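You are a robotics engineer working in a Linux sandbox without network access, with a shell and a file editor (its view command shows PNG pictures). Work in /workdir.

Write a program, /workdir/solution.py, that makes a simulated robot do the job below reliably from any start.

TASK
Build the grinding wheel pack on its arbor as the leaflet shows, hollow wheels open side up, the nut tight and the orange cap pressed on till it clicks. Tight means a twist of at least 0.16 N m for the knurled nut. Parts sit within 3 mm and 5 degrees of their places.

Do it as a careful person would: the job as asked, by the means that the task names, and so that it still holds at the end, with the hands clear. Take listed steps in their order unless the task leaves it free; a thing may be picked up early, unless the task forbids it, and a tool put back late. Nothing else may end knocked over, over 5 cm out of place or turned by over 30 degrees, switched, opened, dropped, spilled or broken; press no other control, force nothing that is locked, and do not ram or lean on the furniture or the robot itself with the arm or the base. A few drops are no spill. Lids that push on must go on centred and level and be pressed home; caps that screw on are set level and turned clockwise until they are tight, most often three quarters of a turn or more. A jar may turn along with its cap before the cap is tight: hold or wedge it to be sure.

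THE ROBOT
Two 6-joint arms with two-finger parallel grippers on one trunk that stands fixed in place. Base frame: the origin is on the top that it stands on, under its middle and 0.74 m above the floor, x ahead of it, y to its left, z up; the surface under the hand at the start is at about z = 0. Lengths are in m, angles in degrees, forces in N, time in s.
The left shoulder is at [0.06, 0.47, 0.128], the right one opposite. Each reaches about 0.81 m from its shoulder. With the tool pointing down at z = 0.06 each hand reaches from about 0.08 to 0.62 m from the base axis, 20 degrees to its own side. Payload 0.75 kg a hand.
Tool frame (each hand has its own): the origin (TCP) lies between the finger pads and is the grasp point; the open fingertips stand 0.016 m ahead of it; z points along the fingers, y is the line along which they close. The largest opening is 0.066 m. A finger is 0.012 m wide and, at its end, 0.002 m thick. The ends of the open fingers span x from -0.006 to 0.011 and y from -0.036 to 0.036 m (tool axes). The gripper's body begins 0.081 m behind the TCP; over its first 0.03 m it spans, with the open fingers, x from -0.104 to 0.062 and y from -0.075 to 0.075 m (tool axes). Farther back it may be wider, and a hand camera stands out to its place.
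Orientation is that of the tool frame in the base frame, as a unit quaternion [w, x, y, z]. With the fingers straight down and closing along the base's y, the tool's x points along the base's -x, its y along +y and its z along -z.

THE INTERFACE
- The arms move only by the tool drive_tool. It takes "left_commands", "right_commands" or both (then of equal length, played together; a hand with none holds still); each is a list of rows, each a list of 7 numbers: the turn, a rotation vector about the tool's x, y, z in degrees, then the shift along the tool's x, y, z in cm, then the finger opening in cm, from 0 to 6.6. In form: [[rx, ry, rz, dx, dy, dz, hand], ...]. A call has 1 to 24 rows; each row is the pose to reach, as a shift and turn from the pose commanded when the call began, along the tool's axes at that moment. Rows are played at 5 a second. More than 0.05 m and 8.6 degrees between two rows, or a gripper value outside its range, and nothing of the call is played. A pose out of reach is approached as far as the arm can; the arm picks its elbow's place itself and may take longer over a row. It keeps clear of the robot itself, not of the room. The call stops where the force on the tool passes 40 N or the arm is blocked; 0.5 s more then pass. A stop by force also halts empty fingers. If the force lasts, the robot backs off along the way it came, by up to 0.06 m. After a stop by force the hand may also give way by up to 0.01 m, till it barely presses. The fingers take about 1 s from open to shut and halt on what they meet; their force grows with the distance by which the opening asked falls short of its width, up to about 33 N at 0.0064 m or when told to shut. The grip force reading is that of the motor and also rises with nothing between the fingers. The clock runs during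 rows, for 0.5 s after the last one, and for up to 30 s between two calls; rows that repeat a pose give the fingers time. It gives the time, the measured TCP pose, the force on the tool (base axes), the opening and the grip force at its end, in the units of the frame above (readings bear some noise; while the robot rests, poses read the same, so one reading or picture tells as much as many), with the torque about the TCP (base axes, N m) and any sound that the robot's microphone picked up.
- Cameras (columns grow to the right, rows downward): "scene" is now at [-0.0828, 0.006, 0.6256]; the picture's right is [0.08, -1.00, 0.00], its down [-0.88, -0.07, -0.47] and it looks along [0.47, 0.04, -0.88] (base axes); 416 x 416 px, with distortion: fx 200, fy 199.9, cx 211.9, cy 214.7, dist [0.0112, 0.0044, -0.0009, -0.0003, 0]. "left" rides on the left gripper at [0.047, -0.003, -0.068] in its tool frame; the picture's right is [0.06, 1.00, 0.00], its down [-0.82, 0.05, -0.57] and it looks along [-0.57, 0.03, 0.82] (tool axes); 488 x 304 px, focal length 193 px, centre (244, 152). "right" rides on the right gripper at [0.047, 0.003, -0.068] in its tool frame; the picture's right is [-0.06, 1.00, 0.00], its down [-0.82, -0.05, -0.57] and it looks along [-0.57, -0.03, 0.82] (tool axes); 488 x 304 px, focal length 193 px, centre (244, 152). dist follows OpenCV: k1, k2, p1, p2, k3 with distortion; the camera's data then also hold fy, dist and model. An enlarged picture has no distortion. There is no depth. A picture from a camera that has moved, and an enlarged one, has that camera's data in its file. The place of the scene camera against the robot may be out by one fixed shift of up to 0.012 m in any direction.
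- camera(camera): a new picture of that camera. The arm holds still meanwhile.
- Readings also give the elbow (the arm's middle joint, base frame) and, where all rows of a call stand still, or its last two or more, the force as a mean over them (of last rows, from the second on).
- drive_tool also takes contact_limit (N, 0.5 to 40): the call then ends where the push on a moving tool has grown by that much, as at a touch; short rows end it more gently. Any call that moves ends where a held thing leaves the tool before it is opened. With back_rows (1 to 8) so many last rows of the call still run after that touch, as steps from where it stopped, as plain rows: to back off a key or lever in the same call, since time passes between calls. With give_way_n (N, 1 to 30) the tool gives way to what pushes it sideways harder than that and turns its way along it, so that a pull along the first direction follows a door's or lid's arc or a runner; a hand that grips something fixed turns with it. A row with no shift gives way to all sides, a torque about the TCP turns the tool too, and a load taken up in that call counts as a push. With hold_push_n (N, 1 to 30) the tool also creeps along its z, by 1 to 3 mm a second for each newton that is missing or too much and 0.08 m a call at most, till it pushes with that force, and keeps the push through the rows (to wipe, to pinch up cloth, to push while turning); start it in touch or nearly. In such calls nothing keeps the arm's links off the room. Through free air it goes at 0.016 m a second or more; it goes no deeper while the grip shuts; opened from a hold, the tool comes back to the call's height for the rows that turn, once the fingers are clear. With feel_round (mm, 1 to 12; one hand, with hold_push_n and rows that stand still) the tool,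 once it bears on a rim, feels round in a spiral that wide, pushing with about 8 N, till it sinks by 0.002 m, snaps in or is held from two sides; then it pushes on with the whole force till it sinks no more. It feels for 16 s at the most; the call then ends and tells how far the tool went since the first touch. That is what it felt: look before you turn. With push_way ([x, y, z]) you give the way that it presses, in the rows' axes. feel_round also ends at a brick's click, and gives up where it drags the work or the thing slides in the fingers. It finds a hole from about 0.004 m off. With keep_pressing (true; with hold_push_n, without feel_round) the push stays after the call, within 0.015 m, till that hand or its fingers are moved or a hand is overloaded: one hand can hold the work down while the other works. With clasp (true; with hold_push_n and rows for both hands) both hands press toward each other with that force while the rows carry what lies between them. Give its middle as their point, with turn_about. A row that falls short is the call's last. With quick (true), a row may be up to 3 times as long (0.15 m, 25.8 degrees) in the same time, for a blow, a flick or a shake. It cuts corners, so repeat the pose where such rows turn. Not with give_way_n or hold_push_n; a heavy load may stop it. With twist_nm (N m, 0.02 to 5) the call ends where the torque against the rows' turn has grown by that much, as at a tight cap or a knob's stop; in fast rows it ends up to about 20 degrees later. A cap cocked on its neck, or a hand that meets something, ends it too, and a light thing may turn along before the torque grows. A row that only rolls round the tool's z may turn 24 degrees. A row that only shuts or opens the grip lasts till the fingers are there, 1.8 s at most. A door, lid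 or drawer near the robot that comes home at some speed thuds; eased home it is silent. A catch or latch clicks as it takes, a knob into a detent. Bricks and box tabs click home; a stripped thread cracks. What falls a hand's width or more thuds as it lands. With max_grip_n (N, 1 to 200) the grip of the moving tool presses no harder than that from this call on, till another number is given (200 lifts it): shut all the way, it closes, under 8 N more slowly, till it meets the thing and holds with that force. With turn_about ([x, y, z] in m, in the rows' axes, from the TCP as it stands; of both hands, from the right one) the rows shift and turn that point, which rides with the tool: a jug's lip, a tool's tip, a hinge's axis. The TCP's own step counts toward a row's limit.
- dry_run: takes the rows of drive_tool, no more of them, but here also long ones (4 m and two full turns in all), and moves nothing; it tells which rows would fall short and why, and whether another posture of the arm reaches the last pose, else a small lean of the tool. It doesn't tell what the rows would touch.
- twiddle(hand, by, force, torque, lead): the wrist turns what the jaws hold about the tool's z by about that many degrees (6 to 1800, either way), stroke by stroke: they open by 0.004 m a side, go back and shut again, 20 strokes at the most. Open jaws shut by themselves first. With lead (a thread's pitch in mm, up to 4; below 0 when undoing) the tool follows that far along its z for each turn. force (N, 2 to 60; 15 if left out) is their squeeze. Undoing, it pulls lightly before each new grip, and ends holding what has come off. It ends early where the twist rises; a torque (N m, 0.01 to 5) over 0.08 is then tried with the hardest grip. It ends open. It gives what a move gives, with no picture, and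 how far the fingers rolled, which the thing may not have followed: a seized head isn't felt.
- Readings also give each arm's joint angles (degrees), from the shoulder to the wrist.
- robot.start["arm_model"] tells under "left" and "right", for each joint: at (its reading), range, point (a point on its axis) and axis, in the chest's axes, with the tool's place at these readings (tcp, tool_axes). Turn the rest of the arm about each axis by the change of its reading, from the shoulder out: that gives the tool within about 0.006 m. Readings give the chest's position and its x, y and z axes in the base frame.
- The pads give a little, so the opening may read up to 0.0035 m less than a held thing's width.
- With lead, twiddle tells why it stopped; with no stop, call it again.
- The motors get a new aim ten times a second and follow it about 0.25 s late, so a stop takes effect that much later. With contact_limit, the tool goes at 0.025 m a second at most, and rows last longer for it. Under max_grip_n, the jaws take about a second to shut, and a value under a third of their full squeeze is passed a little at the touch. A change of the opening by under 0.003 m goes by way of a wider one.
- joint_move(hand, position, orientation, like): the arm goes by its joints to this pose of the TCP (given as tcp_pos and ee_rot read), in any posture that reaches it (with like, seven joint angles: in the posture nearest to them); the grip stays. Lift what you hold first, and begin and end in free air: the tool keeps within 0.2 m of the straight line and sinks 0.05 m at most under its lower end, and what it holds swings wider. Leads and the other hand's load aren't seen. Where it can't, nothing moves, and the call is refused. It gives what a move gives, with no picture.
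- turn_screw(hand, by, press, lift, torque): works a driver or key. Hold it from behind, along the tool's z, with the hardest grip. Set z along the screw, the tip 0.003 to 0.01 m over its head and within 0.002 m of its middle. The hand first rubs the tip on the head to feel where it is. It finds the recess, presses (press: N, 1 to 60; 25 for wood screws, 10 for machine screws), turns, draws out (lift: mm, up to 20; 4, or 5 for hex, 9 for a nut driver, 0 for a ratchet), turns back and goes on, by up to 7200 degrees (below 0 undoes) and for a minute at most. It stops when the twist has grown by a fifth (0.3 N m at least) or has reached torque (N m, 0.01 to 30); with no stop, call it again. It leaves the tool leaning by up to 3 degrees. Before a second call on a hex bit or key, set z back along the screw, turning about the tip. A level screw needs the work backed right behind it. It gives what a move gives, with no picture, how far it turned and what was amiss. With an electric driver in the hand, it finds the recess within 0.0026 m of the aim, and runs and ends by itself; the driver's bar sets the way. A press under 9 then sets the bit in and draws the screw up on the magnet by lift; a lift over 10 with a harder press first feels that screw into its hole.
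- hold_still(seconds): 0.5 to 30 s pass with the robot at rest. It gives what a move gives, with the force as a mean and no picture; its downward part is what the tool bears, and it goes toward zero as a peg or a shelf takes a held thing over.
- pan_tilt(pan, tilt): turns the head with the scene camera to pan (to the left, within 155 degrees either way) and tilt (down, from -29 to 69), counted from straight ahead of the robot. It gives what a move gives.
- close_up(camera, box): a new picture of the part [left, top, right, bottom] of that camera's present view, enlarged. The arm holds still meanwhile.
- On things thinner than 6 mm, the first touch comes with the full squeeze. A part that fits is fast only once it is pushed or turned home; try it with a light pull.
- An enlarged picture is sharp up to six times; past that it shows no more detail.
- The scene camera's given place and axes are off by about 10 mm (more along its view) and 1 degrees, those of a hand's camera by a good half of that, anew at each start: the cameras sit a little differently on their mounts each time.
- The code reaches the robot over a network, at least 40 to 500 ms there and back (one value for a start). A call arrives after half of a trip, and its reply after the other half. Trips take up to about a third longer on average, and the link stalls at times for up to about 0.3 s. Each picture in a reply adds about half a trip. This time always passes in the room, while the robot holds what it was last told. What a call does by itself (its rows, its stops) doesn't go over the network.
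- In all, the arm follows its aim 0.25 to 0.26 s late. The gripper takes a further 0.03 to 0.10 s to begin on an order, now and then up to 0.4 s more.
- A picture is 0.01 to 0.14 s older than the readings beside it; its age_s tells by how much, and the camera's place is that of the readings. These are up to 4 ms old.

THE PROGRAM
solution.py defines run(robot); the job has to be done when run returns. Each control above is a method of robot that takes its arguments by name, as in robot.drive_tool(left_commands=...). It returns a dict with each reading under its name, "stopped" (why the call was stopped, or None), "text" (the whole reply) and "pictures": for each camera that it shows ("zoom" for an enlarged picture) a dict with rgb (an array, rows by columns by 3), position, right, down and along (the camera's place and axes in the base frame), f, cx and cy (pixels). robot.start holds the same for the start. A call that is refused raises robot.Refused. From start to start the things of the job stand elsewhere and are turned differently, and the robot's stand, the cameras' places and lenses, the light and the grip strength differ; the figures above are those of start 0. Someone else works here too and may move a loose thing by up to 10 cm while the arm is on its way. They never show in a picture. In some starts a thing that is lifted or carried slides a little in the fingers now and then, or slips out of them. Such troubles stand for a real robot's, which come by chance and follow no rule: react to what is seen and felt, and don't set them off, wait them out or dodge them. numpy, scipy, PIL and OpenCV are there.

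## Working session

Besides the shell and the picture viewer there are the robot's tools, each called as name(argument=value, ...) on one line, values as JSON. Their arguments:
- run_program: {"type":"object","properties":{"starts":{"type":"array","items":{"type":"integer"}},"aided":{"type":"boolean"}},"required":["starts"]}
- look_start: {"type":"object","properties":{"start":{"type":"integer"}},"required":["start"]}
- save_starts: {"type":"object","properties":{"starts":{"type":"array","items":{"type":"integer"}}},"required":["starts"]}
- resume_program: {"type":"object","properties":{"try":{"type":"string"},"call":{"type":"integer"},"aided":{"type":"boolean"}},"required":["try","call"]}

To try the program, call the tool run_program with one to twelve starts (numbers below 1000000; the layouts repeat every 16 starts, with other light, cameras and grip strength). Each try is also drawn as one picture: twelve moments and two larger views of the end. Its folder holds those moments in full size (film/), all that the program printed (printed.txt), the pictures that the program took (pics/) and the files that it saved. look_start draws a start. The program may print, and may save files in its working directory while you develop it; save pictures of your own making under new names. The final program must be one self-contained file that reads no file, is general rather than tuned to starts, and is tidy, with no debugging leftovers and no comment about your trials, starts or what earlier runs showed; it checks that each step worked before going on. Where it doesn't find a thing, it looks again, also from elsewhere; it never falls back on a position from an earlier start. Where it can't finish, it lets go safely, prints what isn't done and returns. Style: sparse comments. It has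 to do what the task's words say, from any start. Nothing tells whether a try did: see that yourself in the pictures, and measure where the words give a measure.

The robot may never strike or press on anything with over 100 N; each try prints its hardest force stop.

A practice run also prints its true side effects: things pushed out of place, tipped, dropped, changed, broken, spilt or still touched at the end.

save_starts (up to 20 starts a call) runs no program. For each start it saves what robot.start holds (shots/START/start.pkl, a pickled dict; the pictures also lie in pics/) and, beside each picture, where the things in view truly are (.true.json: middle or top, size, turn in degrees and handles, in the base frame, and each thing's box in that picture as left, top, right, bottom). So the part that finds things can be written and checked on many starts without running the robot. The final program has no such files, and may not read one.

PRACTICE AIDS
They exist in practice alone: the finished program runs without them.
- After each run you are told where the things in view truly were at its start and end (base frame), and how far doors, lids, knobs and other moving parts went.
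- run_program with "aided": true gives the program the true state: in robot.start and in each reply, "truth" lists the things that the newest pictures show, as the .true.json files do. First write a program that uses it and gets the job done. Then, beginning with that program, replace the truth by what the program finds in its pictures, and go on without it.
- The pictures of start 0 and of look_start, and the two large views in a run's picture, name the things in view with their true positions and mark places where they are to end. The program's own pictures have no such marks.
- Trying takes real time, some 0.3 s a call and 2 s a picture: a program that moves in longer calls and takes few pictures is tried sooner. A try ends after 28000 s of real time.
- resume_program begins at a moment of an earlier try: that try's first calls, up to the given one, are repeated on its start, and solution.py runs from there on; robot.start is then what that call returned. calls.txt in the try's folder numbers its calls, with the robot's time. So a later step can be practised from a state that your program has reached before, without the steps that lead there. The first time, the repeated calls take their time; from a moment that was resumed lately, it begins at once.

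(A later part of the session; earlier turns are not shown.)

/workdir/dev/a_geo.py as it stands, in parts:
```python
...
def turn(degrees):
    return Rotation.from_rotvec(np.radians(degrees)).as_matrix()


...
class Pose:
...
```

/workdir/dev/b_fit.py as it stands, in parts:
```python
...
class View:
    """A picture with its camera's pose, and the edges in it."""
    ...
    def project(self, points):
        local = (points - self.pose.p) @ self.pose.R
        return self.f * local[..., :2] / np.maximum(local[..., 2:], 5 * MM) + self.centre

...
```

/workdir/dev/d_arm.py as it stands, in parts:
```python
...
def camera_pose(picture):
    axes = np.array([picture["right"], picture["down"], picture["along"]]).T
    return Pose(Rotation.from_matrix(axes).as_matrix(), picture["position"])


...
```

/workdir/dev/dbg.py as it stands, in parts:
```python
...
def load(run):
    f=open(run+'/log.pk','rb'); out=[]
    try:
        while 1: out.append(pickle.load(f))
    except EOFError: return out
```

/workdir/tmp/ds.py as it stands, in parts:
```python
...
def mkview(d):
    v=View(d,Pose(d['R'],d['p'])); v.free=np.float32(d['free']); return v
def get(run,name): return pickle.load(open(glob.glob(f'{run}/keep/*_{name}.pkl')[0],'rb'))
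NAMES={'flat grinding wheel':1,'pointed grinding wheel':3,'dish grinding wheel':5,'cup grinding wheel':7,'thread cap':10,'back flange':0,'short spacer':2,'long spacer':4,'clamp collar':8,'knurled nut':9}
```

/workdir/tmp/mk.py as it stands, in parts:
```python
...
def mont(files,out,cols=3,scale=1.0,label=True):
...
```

```bash
cd /workdir && cat solution.py dev/dbg.py tmp/ds.py tmp/col.py tmp/mk.py
```

```text
import sys; sys.path.insert(0,'/workdir/dev')
from d_arm import *
from dbg import Logged
def strip(v): return dict(rgb=v.rgb,f=v.f,cx=v.centre[0],cy=v.centre[1],R=v.pose.R,p=v.pose.p,free=v.free>0.5)
def run(robot):
    robot=Logged(robot)
    arms=[Arm(robot,s) for s in('left','right')]; head=Head(robot)
    for a in arms:
        a.park=Pose(facing_down(0),[0.25,a.sign*0.45,0.25]); a.sweep(a.park); a.find_mount()
    robot.camera(camera='scene'); keep('truth',robot.truth); T=robot.truth
    v=head.look(np.array([0.22,0,0.03]),0.19); keep('first',strip(v)); S=Arbor(0); best=[]
    g=np.stack(np.meshgrid(np.arange(0.04,0.38,.003),np.arange(-.12,.12,.003),[-.03,0,.03]),-1).reshape(-1,3)
    for x in (0.12,0.2,0.28):
        P=Pose(p=[x,0,0]); sh=g[abs(g[:,0]-x)<0.06]-P.p; sc=scan(v,S,P,sh,2); best.append((sc.max(),P.shifted(sh[sc.argmax()])))
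    A=max(best,key=lambda b:b[0])[1]
    v=head.look(A(Z*0.07),0.1); A=locate(v,S,A,0.01,0.03); note('scene arbor',A.p/MM,turn_of(A.R),match(v,S,A)[0]); shot('scene',v,(S,A)); seen=A
    A=Pose(p=[*v.on_level(v.project(A.p),0)[:2],0]); sights=[]
    for a in arms:
        hd=a.heading(A.p); out=turn(Z*hd)@X
        for roll,lean,short in((0,0,0.05),(60,15,0.0),(-60,5,0.02)):
            G=next(G for G in(Pose(facing_down(hd,lean+l)@turn(Z*roll),A.p+Z*0.215-out*short) for l in(0,5,10,15,20)) if a.reach(G) is not None); a.sweep(G); note('at',(a.pose.p-G.p)/MM)
            v=a.look(A(Z*0.09),0.075); P=locate(v,S,A,0.035,0.012); m=match(v,S,P)[0]; note(a.side,P.p/MM,turn_of(P.R),m); shot('arb',v,(S,P))
            if m>0.45: sights.append((a,a.joints,v.pose.inv@P)); A=calibrate(arms,sights,A)
        a.sweep(a.park)
    head.error=A@seen.inv; keep('arbor',(A.R,A.p)); note('head',head.error.p/MM,turn_of(head.error.R))
    tiles=[strip(head.look(np.array([x,y,0.01]),0.16)) for x in(0.0,0.22,0.44) for y in(0.39,0.13,-0.13,-0.39)]
    keep('tiles',tiles)
    N=['long spacer','dish grinding wheel','cup grinding wheel','knurled nut','thread cap']; out=[]
    for t in robot.start['truth']+T:
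        if t['name'] not in N: continue
        N.remove(t['name']); c=np.array(t['centre']); a=arms[0 if c[1]>0 else 1]
        z6=strip(head.look(c,0.04))
        near=norm((c-A.p)[:2])<0.18 or c[0]>0.36 or norm(c[:2])<0.16
        hd=a.heading(c); G=next(G for G in(Pose(facing_down(hd,l),[*c[:2],0.215]) for l in(0,5,10,15,20,25)) if a.reach(G) is not None)
        G=G.shifted(-0.08*turn(Z*hd)@X) if near else G
        a.sweep(G)
        if not near: a.move(Pose(G.R,[*c[:2],0.10]))
        out.append((t,z6,strip(a.look(c,0.06))))
        a.move(G); a.sweep(a.park)
    keep('hover',out)
import pickle, sys, os, time, cv2, numpy as np
np.set_printoptions(precision=1,suppress=True,linewidth=220)
class S: f=None; n=0; calls=0; t=0; robot=None; on=True
def note(*a):
    if S.f is None: S.f=open('out.txt','w') if S.robot else sys.stdout
    print(f'[{S.calls} {S.t:.0f}s]',*[round(float(x),2) if isinstance(x,(float,np.floating)) else x for x in a],file=S.f,flush=True)
def shot(name,view,*things):
    if not S.robot: return
    from b_fit import visible
    sc=2
    im=cv2.resize(view.rgb[...,::-1],None,fx=sc,fy=sc,interpolation=cv2.INTER_CUBIC)
    fr=cv2.resize(view.free,None,fx=sc,fy=sc); cs,_=cv2.findContours(np.uint8(fr<0.5),cv2.RETR_LIST,cv2.CHAIN_APPROX_SIMPLE); cv2.drawContours(im,cs,-1,(255,255,0),1)
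    for t in things:
        shape,pose=t[:2]; p,tg=visible(view,shape,pose,t[2] if len(t)>2 else None); uv,n=view.lines(pose(p),tg@pose.R.T); s=view.support(uv,n,1.0)
        for (u,v),q in zip(uv,s):
            if abs(u)<5000 and abs(v)<5000: cv2.circle(im,(int((u*sc-0.5)*16),int((v*sc-0.5)*16)),16,(0,255,0) if q>0.3 else (255,0,255),-1,cv2.LINE_AA,4)
    os.makedirs('dbg',exist_ok=True); S.n+=1
    cv2.imwrite(f'dbg/{S.calls:04d}_{name.replace(" ","_")}.jpg',im,[1,85])
def keep(name,obj):
    if not S.robot: return
    os.makedirs('keep',exist_ok=True); pickle.dump(obj,open(f'keep/{S.calls:04d}_{name.replace(" ","_")}.pkl','wb'))
class Logged:
    def __init__(s,robot):
        s.r=robot; s.start=robot.start; s.Refused=robot.Refused; s.f=open('log.pk','wb'); pickle.dump(('start',{},robot.start),s.f); S.robot=s; S.f=None; S.calls=0; s.truth=robot.start.get('truth')
    def __getattr__(s,name):
        def f(**k):
            r=getattr(s.r,name)(**k); S.calls+=1; S.t=r.get('time_s',S.t)
            if 'truth' in r: s.truth=r['truth']
            q=dict(r)
            if q.get('pictures'): q['pictures']={a:{k2:v for k2,v in b.items() if k2!='rgb'} for a,b in q['pictures'].items()}
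            pickle.dump((name,k,q),s.f); s.f.flush()
            return r
        return f
def load(run):
    f=open(run+'/log.pk','rb'); out=[]
    try:
        while 1: out.append(pickle.load(f))
    except EOFError: return out
import sys,glob,pickle; sys.path.insert(0,'/workdir/dev'); sys.path.insert(0,'/workdir/tmp')
from d_arm import *
from mk import mont
from tools import draw
np.set_printoptions(precision=1,suppress=True,linewidth=200)
def mkview(d):
    v=View(d,Pose(d['R'],d['p'])); v.free=np.float32(d['free']); return v
def get(run,name): return pickle.load(open(glob.glob(f'{run}/keep/*_{name}.pkl')[0],'rb'))
NAMES={'flat grinding wheel':1,'pointed grinding wheel':3,'dish grinding wheel':5,'cup grinding wheel':7,'thread cap':10,'back flange':0,'short spacer':2,'long spacer':4,'clamp collar':8,'knurled nut':9}
from ds import *
import collections
runs=sorted(glob.glob('runs/01[12]_start*'))
C=collections.defaultdict(list)
for run in runs:
    T=get(run,'truth'); R,p=get(run,'arbor'); tiles=[mkview(d) for d in get(run,'tiles')]; off=[]
    def add(name,v,pts):
        uv=v.project(pts)
        if (uv<3).any() or (uv>v.size-3).any(): return
        px=sample(v.image,uv); C[name].append(np.median(cv2.cvtColor(px[None],cv2.COLOR_RGB2HSV)[0],0))
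    w=np.linspace(0,6.28,30); circ=np.c_[np.cos(w),np.sin(w),0*w]
    for t in T:
        if t['name'] in NAMES and t['tilt']==0:
            part=PACK[NAMES[t['name']]]; c=np.array(t['centre']); v=min(tiles,key=lambda v:norm(v.project(c)-208))
            P=locate(v,part.shape,Pose(p=c),0.02,0,(0.01,0.5)); q=v.on_level(v.project(P.p),c[2]); off.append(q-c)
            r={'thread cap':5,'dish grinding wheel':22,'cup grinding wheel':22}.get(t['name'],13.2 if part.radius<0.02 else 17)
            add(t['name'],v,P(circ*r*MM+Z*(part.height/2-(0.002 if r==22 else 0))))
        if t['name']=='peg board':
            c=np.array(t['centre']); v=min(tiles,key=lambda v:norm(v.project(c)-208)); add('board',v,c+circ*0.01)
    add('table',tiles[4],np.array([0.25,0.45,0])+circ*0.02); add('plate',tiles[5],p+[-0.02,0.042,0.01]+circ*0.002)
    for t,z,h in get(run,'hover'):
        if t['tilt']: continue
        part=PACK[NAMES[t['name']]]; v=mkview(h); P=locate(v,part.shape,Pose(p=t['centre']),0.02,0.004,(0.01,0.5))
        r={'thread cap':5,'dish grinding wheel':22,'cup grinding wheel':22}.get(t['name'],13.2); add('H '+t['name'],v,P(circ*r*MM+Z*(part.height/2-(0.002 if r==22 else 0))))
    off=np.array(off)*1e3; print(run,'scene offset',np.median(off,0),'spread',np.abs(off-np.median(off,0)).max(0), [l for l in open(run+'/out.txt') if 'worst' in l][-1][-11:-1])
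np.set_printoptions(precision=2)
for k,v in sorted(C.items()):
    v=np.array(v); print(f'{k:26s}',len(v),'H',np.percentile(v[:,0],[0,50,100]),'S',np.percentile(v[:,1],[0,50,100]),'V',np.percentile(v[:,2],[0,50,100]))
import sys, cv2, numpy as np
def mont(files,out,cols=3,scale=1.0,label=True):
    ims=[cv2.imread(f) if isinstance(f,str) else f for f in files]
    h=max(i.shape[0] for i in ims); w=max(i.shape[1] for i in ims)
    h=int(h*scale);w=int(w*scale)
    rows=(len(ims)+cols-1)//cols
    M=np.zeros((rows*h,cols*w,3),np.uint8)
    for k,i in enumerate(ims):
        i=cv2.resize(i,None,fx=scale,fy=scale,interpolation=cv2.INTER_CUBIC if scale>1 else cv2.INTER_AREA)[:h,:w]
        if label and isinstance(files[k],str): cv2.putText(i,files[k].split('/')[-1][:-4],(3,14),0,0.45,(0,0,255),1)
        M[(k//cols)*h:(k//cols)*h+i.shape[0],(k%cols)*w:(k%cols)*w+i.shape[1]]=i
    cv2.imwrite(out,M)
if __name__=='__main__':
    mont(sys.argv[4:],sys.argv[1],int(sys.argv[2]),float(sys.argv[3]))
```

```bash
cd /workdir && time python3 tmp/col.py; cat dev/tools.py; ls runs shots | head -70
```

```text
runs/011_start0 scene offset [-4.1  1.9  0. ] spread [9.5 3.1 0. ] worst 4.46
runs/011_start13 scene offset [1.9 0.4 0. ] spread [2.4 1.5 0. ] worst 1.33
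runs/011_start15 scene offset [-1.7  1.2  0. ] spread [2.3 1.4 0. ] worst 0.75
runs/012_start1 scene offset [0.1 1.6 0. ] spread [0.7 0.9 0. ] worst 2.32
runs/012_start10 scene offset [ 3.3 -3.3  0. ] spread [0.8 1.2 0. ] worst 1.13
runs/012_start14 scene offset [-3.4  0.2  0. ] spread [2.3 0.9 0. ] worst 1.19
runs/012_start2 scene offset [-6.1 -1.5  0. ] spread [27.3  9.5  0. ]  worst 1.5
runs/012_start5 scene offset [ 9.5 -2.8  0. ] spread [10.   3.5  0. ] worst 1.07
runs/012_start6 scene offset [2.1 0.7 0. ] spread [1.4 1.1 0. ] worst 0.98
runs/012_start8 scene offset [ 1.  -1.3  0. ] spread [1.1 1.2 0. ] worst 1.07
runs/012_start9 scene offset [1.5 1.6 0. ] spread [0.8 1.2 0. ] worst 0.83
H cup grinding wheel       10 H [1.55 4.07 4.62] S [0.7  0.76 0.8 ] V [0.34 0.45 0.66]
H dish grinding wheel      6 H [218.52 219.76 220.58] S [0.64 0.65 0.72] V [0.48 0.52 0.67]
H knurled nut              9 H [ 29.57  41.25 220.27] S [0.02 0.06 0.1 ] V [0.41 0.64 0.97]
H long spacer              8 H [39.99 42.56 44.33] S [0.61 0.66 0.7 ] V [0.47 0.63 0.92]
H thread cap               8 H [16.88 18.93 23.54] S [0.64 0.71 0.75] V [0.78 0.85 1.  ]
back flange                11 H [ 20.64 231.11 334.54] S [0.01 0.05 0.17] V [0.15 0.17 0.21]
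board                      22 H [26.53 28.04 31.18] S [0.35 0.45 0.5 ] V [0.41 0.53 0.65]
clamp collar               11 H [ 13.79 222.88 323.99] S [0.01 0.04 0.16] V [0.15 0.17 0.22]
cup grinding wheel         10 H [1.44 4.03 4.84] S [0.68 0.74 0.77] V [0.43 0.5  0.62]
dish grinding wheel        6 H [218.37 219.23 220.61] S [0.66 0.67 0.68] V [0.52 0.63 0.73]
flat grinding wheel        11 H [132.62 137.85 148.07] S [0.48 0.5  0.52] V [0.53 0.57 0.69]
knurled nut                9 H [ 32.52  61.58 216.1 ] S [0.02 0.06 0.09] V [0.47 0.6  0.75]
long spacer                8 H [39.03 41.43 42.83] S [0.09 0.61 0.68] V [0.52 0.58 0.68]
plate                      11 H [189.13 196.56 204.72] S [0.24 0.28 0.38] V [0.38 0.42 0.53]
pointed grinding wheel     11 H [42.58 44.47 45.91] S [0.73 0.77 0.79] V [0.72 0.8  0.97]
short spacer               22 H [ 33.25  44.67 217.85] S [0.01 0.06 0.13] V [0.47 0.61 0.76]
table                      11 H [ 39.05  49.71 212.91] S [0.01 0.07 0.12] V [0.61 0.71 0.87]
thread cap                 8 H [19.83 20.99 63.77] S [0.08 0.75 0.8 ] V [0.71 0.89 1.  ]
import sys,pickle; sys.path.insert(0,'/workdir/dev'); sys.path.insert(0,'/workdir/tmp')
from b_fit import *
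from mk import mont
np.set_printoptions(precision=2,suppress=True,linewidth=200)
def given(c):
    R=np.array([c['right'],c['down'],c['along']]).T
    return Pose(Rotation.from_matrix(R).as_matrix(),c['position'])
def toolpose(r,h):
    q=r[h+'_ee_rot']; return Pose(Rotation.from_quat([q[1],q[2],q[3],q[0]]).as_matrix(),r[h+'_tcp_pos'])
def zooms(run):
    log=pickle.load(open(run+'/log.pkl','rb')); last=dict(log[0][2]); out=[]
    for n,k,r in log[1:]:
        last.update({a:b for a,b in r.items() if a!='pictures'})
        if n=='close_up': out.append((k['camera'],r['pictures']['zoom'],dict(last)))
    return log[0][2],out
def draw(view,shape,pose,screen=None,sc=2,im=None,col=(0,255,0)):
    if im is None: im=cv2.resize(view.rgb[...,::-1],None,fx=sc,fy=sc,interpolation=cv2.INTER_CUBIC)
    p,t=visible(view,shape,pose,screen); uv,n=view.lines(pose(p),t@pose.R.T); s=view.support(uv,n,1.0)
    for (u,v),q in zip(uv,s):
        if abs(u)<5000 and abs(v)<5000: cv2.circle(im,(int((u*sc-0.5)*16),int((v*sc-0.5)*16)),16,col if q>0.3 else (255,0,255),-1,cv2.LINE_AA,4)
    return im
from c_models import *
def mount_from(c,r,h):
    M=toolpose(r,h).inv@given(c); v=View(c,M); F=Fingers(r[h+'_opening'])
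    t=np.clip((v.image.max(2)-0.2)/0.15,0,1); d=View(dict(c,rgb=np.uint8(np.dstack([t]*3)*200+30)),M)
    sh=shifts_round(v,np.array([0,0,.016]),0.02,0.0015,np.arange(-20,21,2)*MM)
    P=Pose(p=sh[scan(d,F,Pose(),sh,2*v.f/193).argmax()]); P=refine(d,F,P,[4,3,2,2],(0.02,0.5)); P=refine(v,F,P,[1.5,1,1,1],(0.02,2),prior=Pose())
    return M,P.inv@M,match(v,F,P)[0]
def calview(c,cal):
    return View(c,given(c)@cal[0].inv@cal[1])
def bundle(mk,params,obs,iters=6,spread=(2,1.5,1,1,1,1),sig=1.0):
    """obs: list of [view,pose]; mk(params)->shape. numeric jacobian through nearest model points"""
    from scipy.spatial import cKDTree
    params=np.array(params,float); p0=params.copy(); n=len(params)
    for it in range(iters):
        S=mk(params); Sd=[mk(params+0.02*np.eye(n)[i]) for i in range(n)]
        H=np.eye(n)/sig**2; g=(p0-params)/sig**2
        for o in obs:
            v=o[0]; o[1]=P=refine(v,S,o[1],[spread[it]]*3)
            p,t=visible(v,S,P); uv,nr=v.lines(P(p),t@P.R.T); off,w=v.nearest_edges(uv,nr,spread[it])
            J=[]
            for i in range(n):
                q,_=visible(v,Sd[i],P); d,k=cKDTree(q).query(p); ok=d<0.05*MM
                J.append(((v.project(P(q[k]))-uv)*nr).sum(1)*ok/0.02)
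            for i in range(6):
                e=np.eye(6)[i]; Q=Pose(turn(e[3:]*0.01)@P.R,P.p+e[:3]*1e-5); J.append(((v.project(Q(p))-uv)*nr).sum(1)/0.01)
            J=np.array(J).T; A=J.T@(J*w[:,None]); b=J.T@(w*off); Di=np.linalg.inv(A[n:,n:]+1e-3*np.eye(6))
            H+=A[:n,:n]-A[:n,n:]@Di@A[n:,:n]; g+=b[:n]-A[:n,n:]@Di@b[n:]
        params=params+np.linalg.solve(H,g)
    return params,np.sqrt(np.diag(np.linalg.inv(H)))
runs:
002_start1
003_start1
004_start1
005_start1
006_start11
006_start4
007_start4
008_start4
009_start15
010_start15
011_start0
011_start13
011_start15
012_start1
012_start10
012_start14
012_start2
012_start5
012_start6
012_start8
012_start9

shots:
0
1
10
11
12
13
14
15
2
3
4
5
6
7
8
9
real	0m4.672s
user	0m4.596s
sys	0m0.308s
```

View /workdir/start0/pics/000_scene.png

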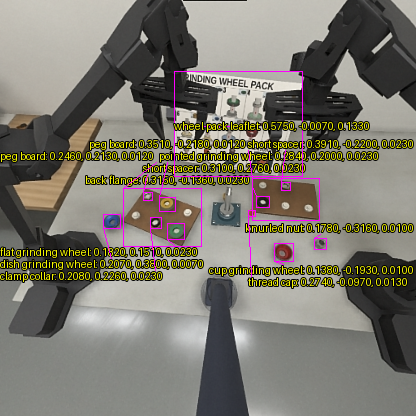

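```bash
cd /workdir && cat > tmp/v1.py <<'E'
from ds import *
run=sys.argv[1]
t=get(run,'tiles'); ims=[d['rgb'][...,::-1].copy() for d in t]
mont(ims[8:]+ims[4:8]+ims[:4],'tmp/o.jpg',4,0.9)
h=get(run,'hover')
ims=[]
for tr,z,v in h: ims.append(cv2.resize(z['rgb'][...,::-1],(304,304))); print(tr)
for tr,z,v in h: ims.append(v['rgb'][:,92:396,::-1].copy())
mont(ims,'tmp/o2.jpg',5,1)
E
python3 tmp/v1.py runs/011_start15
```

```text
{'name': 'long spacer', 'centre': [0.375, -0.098, 0.01], 'size': [0.03, 0.03, 0.019], 'yaw': 90.0, 'tilt': 0, 'foot_top_z': [0.0, 0.019]}
{'name': 'dish grinding wheel', 'centre': [0.086, 0.25, 0.012], 'size': [0.056, 0.056, 0.014], 'yaw': 105.0, 'tilt': 14, 'foot_top_z': [-0.001, 0.026]}
{'name': 'cup grinding wheel', 'centre': [0.052, -0.315, 0.01], 'size': [0.056, 0.056, 0.02], 'yaw': -101.0, 'tilt': 0, 'foot_top_z': [0.0, 0.02]}
{'name': 'knurled nut', 'centre': [0.258, -0.269, 0.017], 'size': [0.03, 0.03, 0.02], 'yaw': 68.0, 'tilt': 34, 'foot_top_z': [-0.001, 0.035]}
{'name': 'thread cap', 'centre': [0.349, -0.037, 0.008], 'size': [0.022, 0.022, 0.016], 'yaw': 121.0, 'tilt': 180, 'foot_top_z': [0.0, 0.016]}
```

View /workdir/tmp/o.jpg

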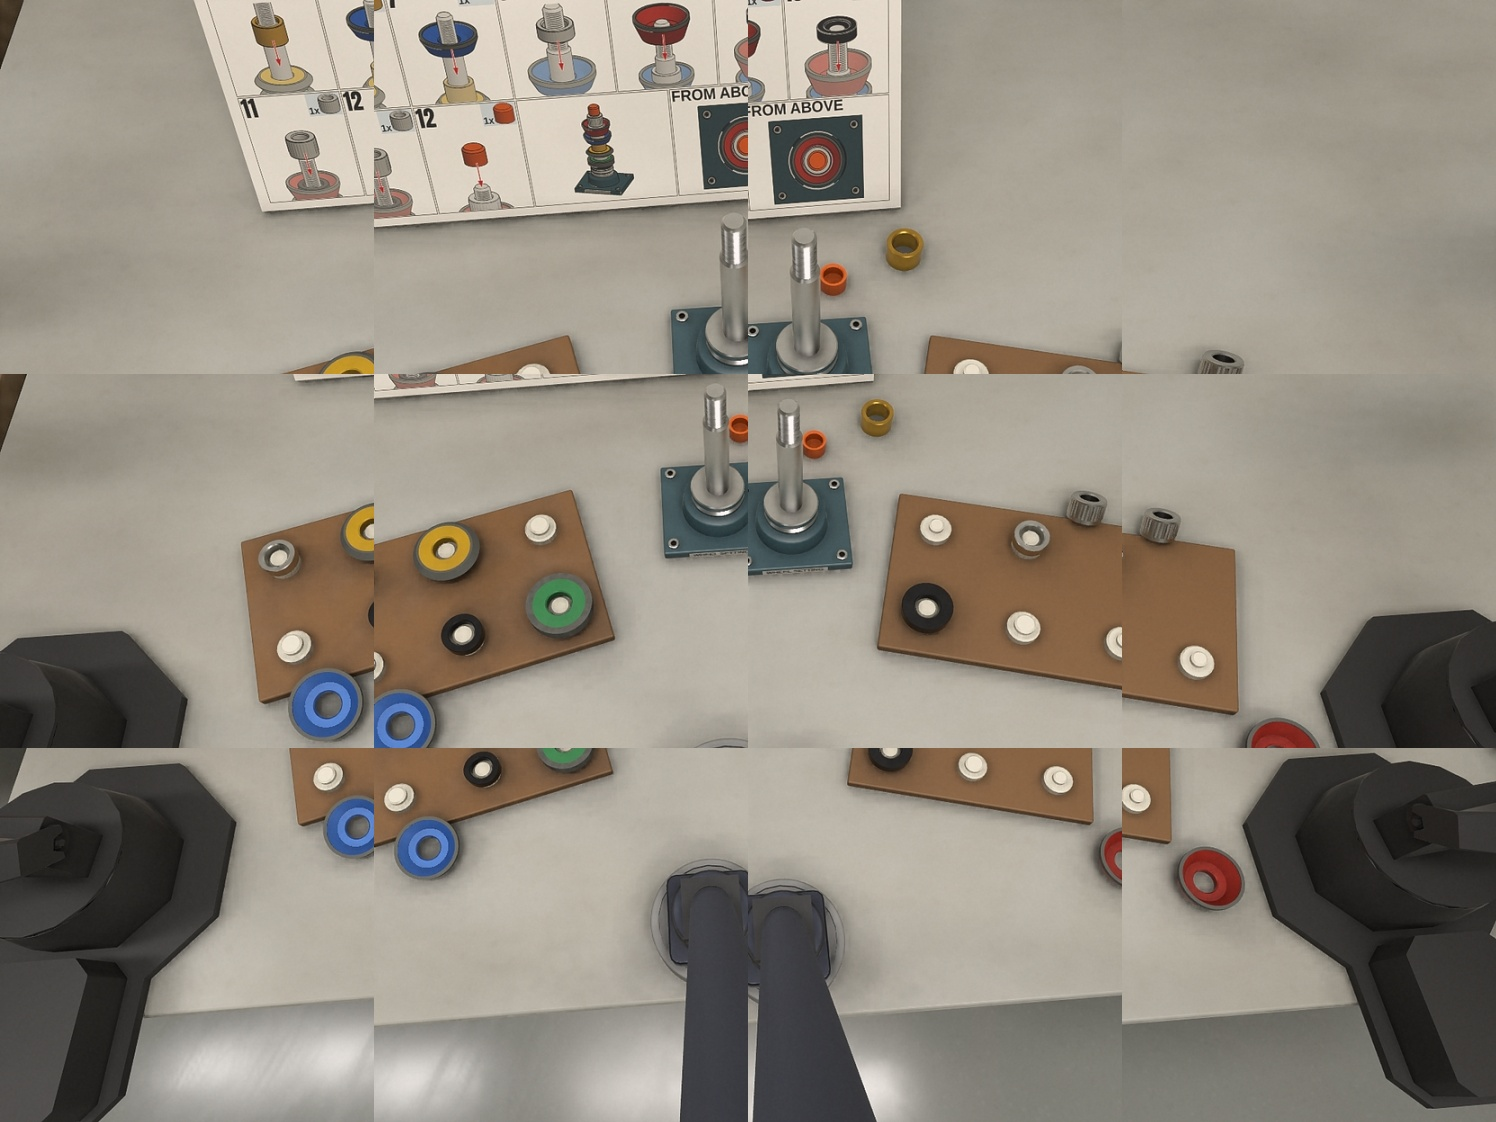

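View /workdir/tmp/o2.jpg

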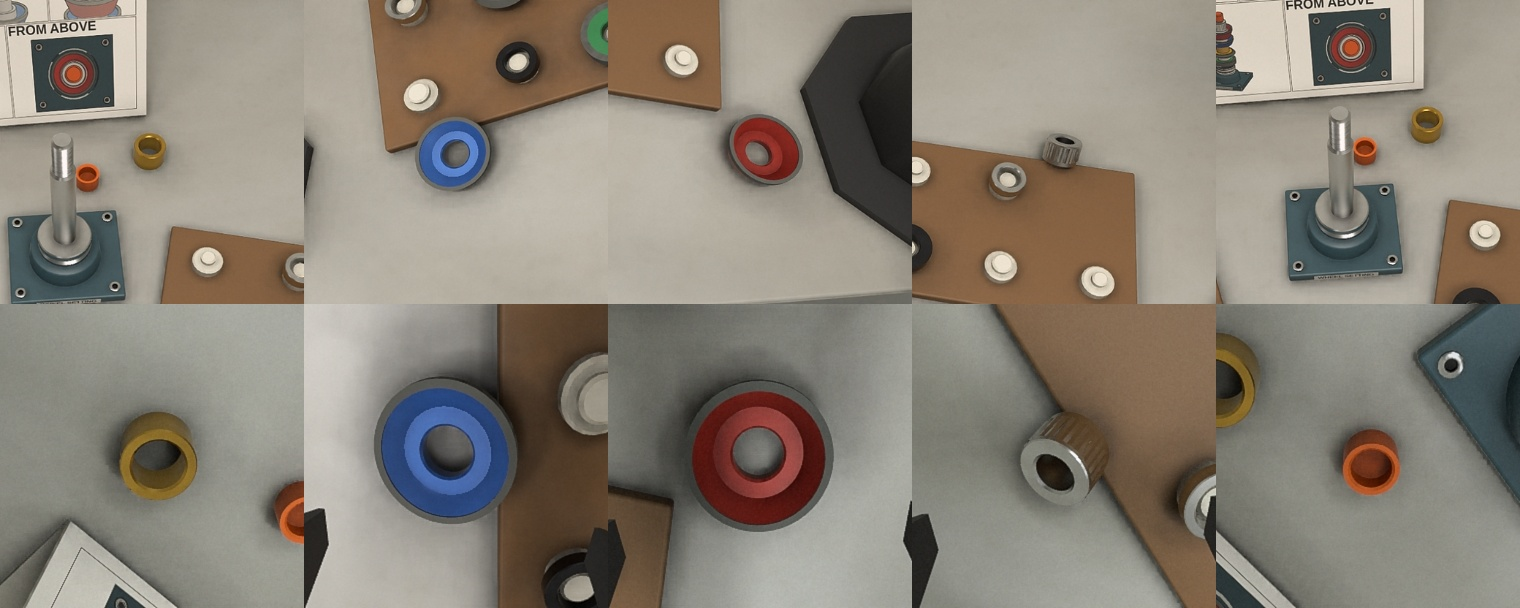

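```bash
cd /workdir
cat > tmp/v2.py <<'E'
from ds import *
import json
for run in ('runs/011_start15','runs/012_start5'):
    T=get(run,'truth')
    for t in T:
        if t['name'] not in NAMES: print(t)
    v=mkview(get(run,'first'))
st=pickle.load(open('shots/0/start.pkl','rb'))
print(st['arm_model']['left'])
E
python3 tmp/v2.py; ls runs/011_start15 runs/011_start15/pics | head -60
```

```text
{'name': 'peg board', 'centre': [0.194, 0.214, 0.012], 'size': [0.23, 0.15, 0.023], 'yaw': -76.0, 'tilt': 0, 'foot_top_z': [0.0, 0.023]}
{'name': 'peg board', 'centre': [0.19, -0.202, 0.012], 'size': [0.23, 0.15, 0.023], 'yaw': -104.0, 'tilt': 0, 'foot_top_z': [0.0, 0.023]}
{'name': 'work shorts', 'centre': [0.139, -0.752, 0.032], 'corners': [[0.029, -0.691, 0.029], [0.075, -0.86, 0.031], [0.24, -0.854, 0.005], [0.185, -0.634, 0.004]], 'top_z': 0.11, 'own_corners': [[0.095, -0.744, 0.001], [0.105, -0.857, 0.001], [0.214, -0.866, 0.006], [0.235, -0.745, 0.002]], 'lies_open': 0.19, 'neck': [0.172, -0.827, 0.001]}
{'name': 'shipping label', 'centre': [0.425, 0.755, 0.075], 'size': [0.076, 0.114, 0.0], 'yaw': -90.0, 'tilt': 0, 'foot_top_z': [0.075, 0.076]}
{'name': 'label feeder', 'centre': [0.451, 0.755, 0.038], 'size': [0.12, 0.118, 0.075], 'yaw': -90.0, 'tilt': 0, 'foot_top_z': [0.0, 0.075]}
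{'name': 'peg board', 'centre': [0.324, -0.22, 0.012], 'size': [0.23, 0.15, 0.023], 'yaw': -91.0, 'tilt': 0, 'foot_top_z': [0.0, 0.023]}
{'name': 'peg board', 'centre': [0.269, 0.173, 0.012], 'size': [0.23, 0.15, 0.023], 'yaw': -87.0, 'tilt': 0, 'foot_top_z': [0.0, 0.023]}
{'name': 'work shorts', 'centre': [0.139, -0.752, 0.032], 'corners': [[0.029, -0.691, 0.029], [0.075, -0.86, 0.031], [0.24, -0.854, 0.005], [0.185, -0.634, 0.004]], 'top_z': 0.11, 'own_corners': [[0.095, -0.744, 0.001], [0.105, -0.857, 0.001], [0.214, -0.866, 0.006], [0.235, -0.745, 0.002]], 'lies_open': 0.19, 'neck': [0.172, -0.827, 0.001]}
{'name': 'shipping label', 'centre': [0.425, 0.755, 0.075], 'size': [0.076, 0.114, 0.0], 'yaw': -90.0, 'tilt': 0, 'foot_top_z': [0.075, 0.076]}
{'name': 'label feeder', 'centre': [0.451, 0.755, 0.038], 'size': [0.12, 0.118, 0.075], 'yaw': -90.0, 'tilt': 0, 'foot_top_z': [0.0, 0.075]}
{'at': [60.19, 21.11, 0.0, 41.96, 0.1, 118.14, 60.03], 'range': [[-175.0, 175.0], [-104.0, 70.0], [0.0, 0.0], [2.0, 178.0], [-175.0, 175.0], [-105.0, 126.0], [-175.0, 175.0]], 'point': [[0.06, 0.47, -0.048], [0.06, 0.47, 0.0], [0.06, 0.47, 0.0], [0.1413, 0.328, 0.2585], [0.2299, 0.1733, 0.3491], [0.2743, 0.096, 0.3944], [0.273, 0.0978, 0.2896]], 'axis': [[0.0, 0.0, -1.0], [0.8677, 0.4971, 0.0], [0.0, 0.0, 0.0], [0.8677, 0.4971, 0.0], [-0.4431, 0.7736, -0.453], [0.8681, 0.4964, -0.0016], [0.0118, -0.0174, 0.9998]], 'slides': [False, False, False, False, False, False, False], 'tcp': [0.272, 0.0995, 0.1947], 'tool_axes': [[-0.9999, 0.0029, 0.011], [0.0031, 0.9998, 0.0174], [-0.011, 0.0174, -0.9998]]}
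runs/011_start15:
calls.txt
dbg
film
film.png
keep
log.pk
out.txt
pics
printed.txt
solution.py

runs/011_start15/pics:
000_left.json
000_left.png
000_right.json
000_right.png
000_scene.json
000_scene.png
002_zoom.json
002_zoom.png
005_zoom.json
005_zoom.png
006_scene.json
006_scene.png
007_zoom.json
007_zoom.png
008_zoom.json
008_zoom.png
011_zoom.json
011_zoom.png
013_zoom.json
013_zoom.png
017_zoom.json
017_zoom.png
021_zoom.json
021_zoom.png
024_zoom.json
024_zoom.png
028_zoom.json
028_zoom.png
032_zoom.json
032_zoom.png
033_zoom.json
033_zoom.png
034_zoom.json
034_zoom.png
035_zoom.json
035_zoom.png
036_zoom.json
036_zoom.png
037_zoom.json
037_zoom.png
039_zoom.json
039_zoom.png
040_zoom.json
040_zoom.png
041_zoom.json
041_zoom.png
042_zoom.json
```

```bash
cd /workdir && cat > tmp/v3.py <<'E'
from ds import *
import json
ims=[]
for run in ('runs/011_start15','runs/012_start5','runs/012_start9'):
    s=run.split('start')[1]
    T=json.load(open(glob.glob(f'shots/{s}/pics/*scene.true.json')[0])); T=T['things'] if isinstance(T,dict) else T
    L=[t for t in T if 'leaflet' in t['name']][0]; print(L)
    f=f'{run}/pics/006_scene'; im=cv2.imread(f+'.png'); j=json.load(open(f+'.json')); 
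    tiles=get(run,'tiles'); 
    # error from tile
    j2=json.load(open(sorted(glob.glob(run+'/pics/*zoom.json'))[2])); 
    ims.append(cv2.resize(im,None,fx=2,fy=2))
print(j)
mont(ims,'tmp/o.jpg',3,0.7)
E
python3 tmp/v3.py
```

```text
{'name': 'wheel pack leaflet', 'centre': [0.515, 0.111, 0.133], 'size': [0.42, 0.193, 0.265], 'yaw': -89.0, 'tilt': 0, 'foot_top_z': [0.0, 0.265], 'box': [111, 81, 228, 176]}Traceback (most recent call last):
  File "/workdir/tmp/v3.py", line 7, in <module>
    L=[t for t in T if 'leaflet' in t['name']][0]; print(L)
      ~~~~~~~~~~~~~~~~~~~~~~~~~~~~~~~~~~~~~~~~^^^
IndexError: list index out of range
```

View /workdir/tmp/o.jpg

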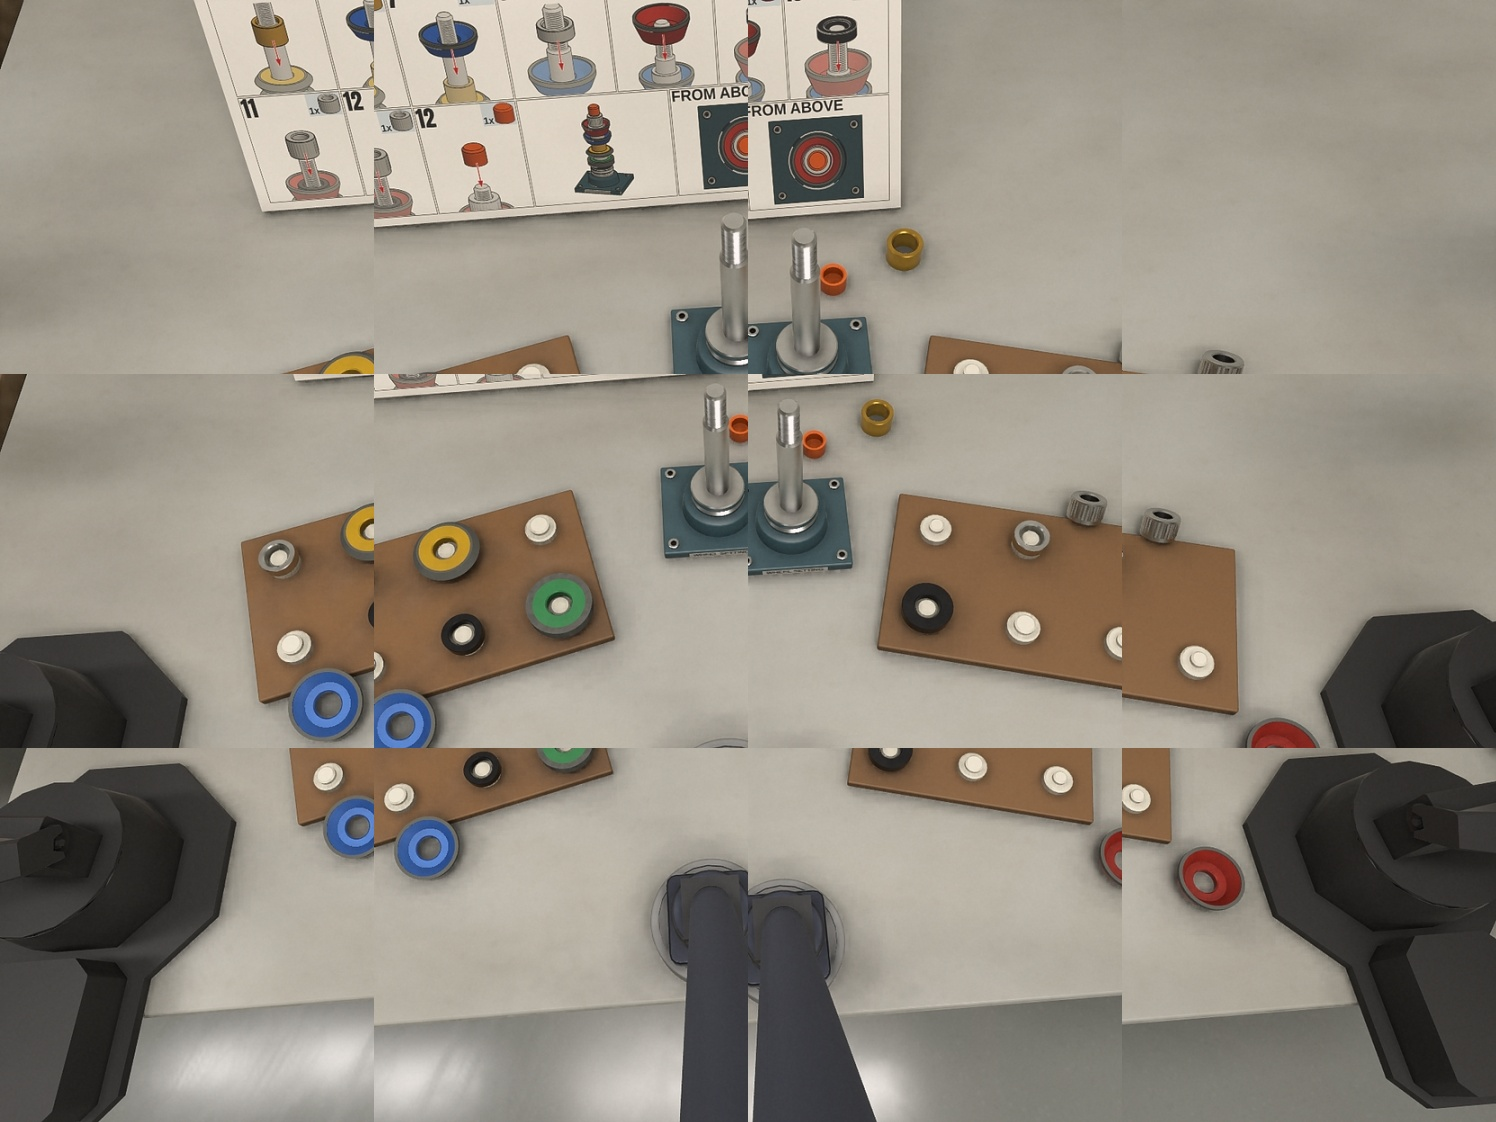

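```bash
cd /workdir && cat >> tmp/ds.py <<'E'
import json
def rawpic(f):
    j=json.load(open(f+'.json')); j['rgb']=cv2.imread(f+'.png')[...,::-1].copy(); return j
def head_error(run):
    t=get(run,'tiles')[0]
    for f in sorted(glob.glob(run+'/pics/*zoom.png')):
        im=cv2.imread(f)[...,::-1]
        if im.shape==t['rgb'].shape and (im==t['rgb']).all(): return Pose(t['R'],t['p'])@camera_pose(rawpic(f[:-4])).inv
def scene_view(run):
    j=rawpic(sorted(glob.glob(run+'/pics/*_scene.png'))[1][:-4]); return View(j,head_error(run)@camera_pose(j))
def leaflet_truth(s):
    for f in glob.glob(f'shots/{s}/pics/*.true.json'):
        T=json.load(open(f)); T=T['things'] if isinstance(T,dict) else T
        for t in T:
            if 'leaflet' in t['name']: return t
E
cat > tmp/v3.py <<'E'
from ds import *
ims=[]
for run in ('runs/011_start15','runs/011_start0','runs/012_start9'):
    L=leaflet_truth(run.split('start')[1]); print(L); v=scene_view(run); im=cv2.resize(v.rgb[...,::-1],None,fx=3,fy=3,interpolation=cv2.INTER_CUBIC)
    if L:
        P=Pose(turn(Z*(L['yaw']+90)),[*L['centre'][:2],0])
        for x,z in((-.0965,0),(0.0,.265),(.03,.265),(.06,.265),(.0965,.265)):
            for y in(.21,-.21): cv2.circle(im,tuple(np.int32(v.project(P(np.array([x,y,z])))*3)),2,(0,0,255),-1)
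    ims.append(im[100:700,250:1050])
mont(ims,'tmp/o.jpg',2,1)
E
python3 tmp/v3.py
```

```text
{'name': 'wheel pack leaflet', 'centre': [0.515, 0.111, 0.133], 'size': [0.42, 0.193, 0.265], 'yaw': -89.0, 'tilt': 0, 'foot_top_z': [0.0, 0.265], 'box': [111, 81, 228, 176]}
{'name': 'wheel pack leaflet', 'centre': [0.575, -0.007, 0.133], 'size': [0.42, 0.193, 0.265], 'yaw': -97.0, 'tilt': 0, 'foot_top_z': [0.0, 0.265], 'box': [174, 71, 302, 176]}
{'name': 'wheel pack leaflet', 'centre': [0.532, -0.033, 0.133], 'size': [0.42, 0.193, 0.265], 'yaw': -85.0, 'tilt': 0, 'foot_top_z': [0.0, 0.265], 'box': [171, 105, 277, 183]}
```

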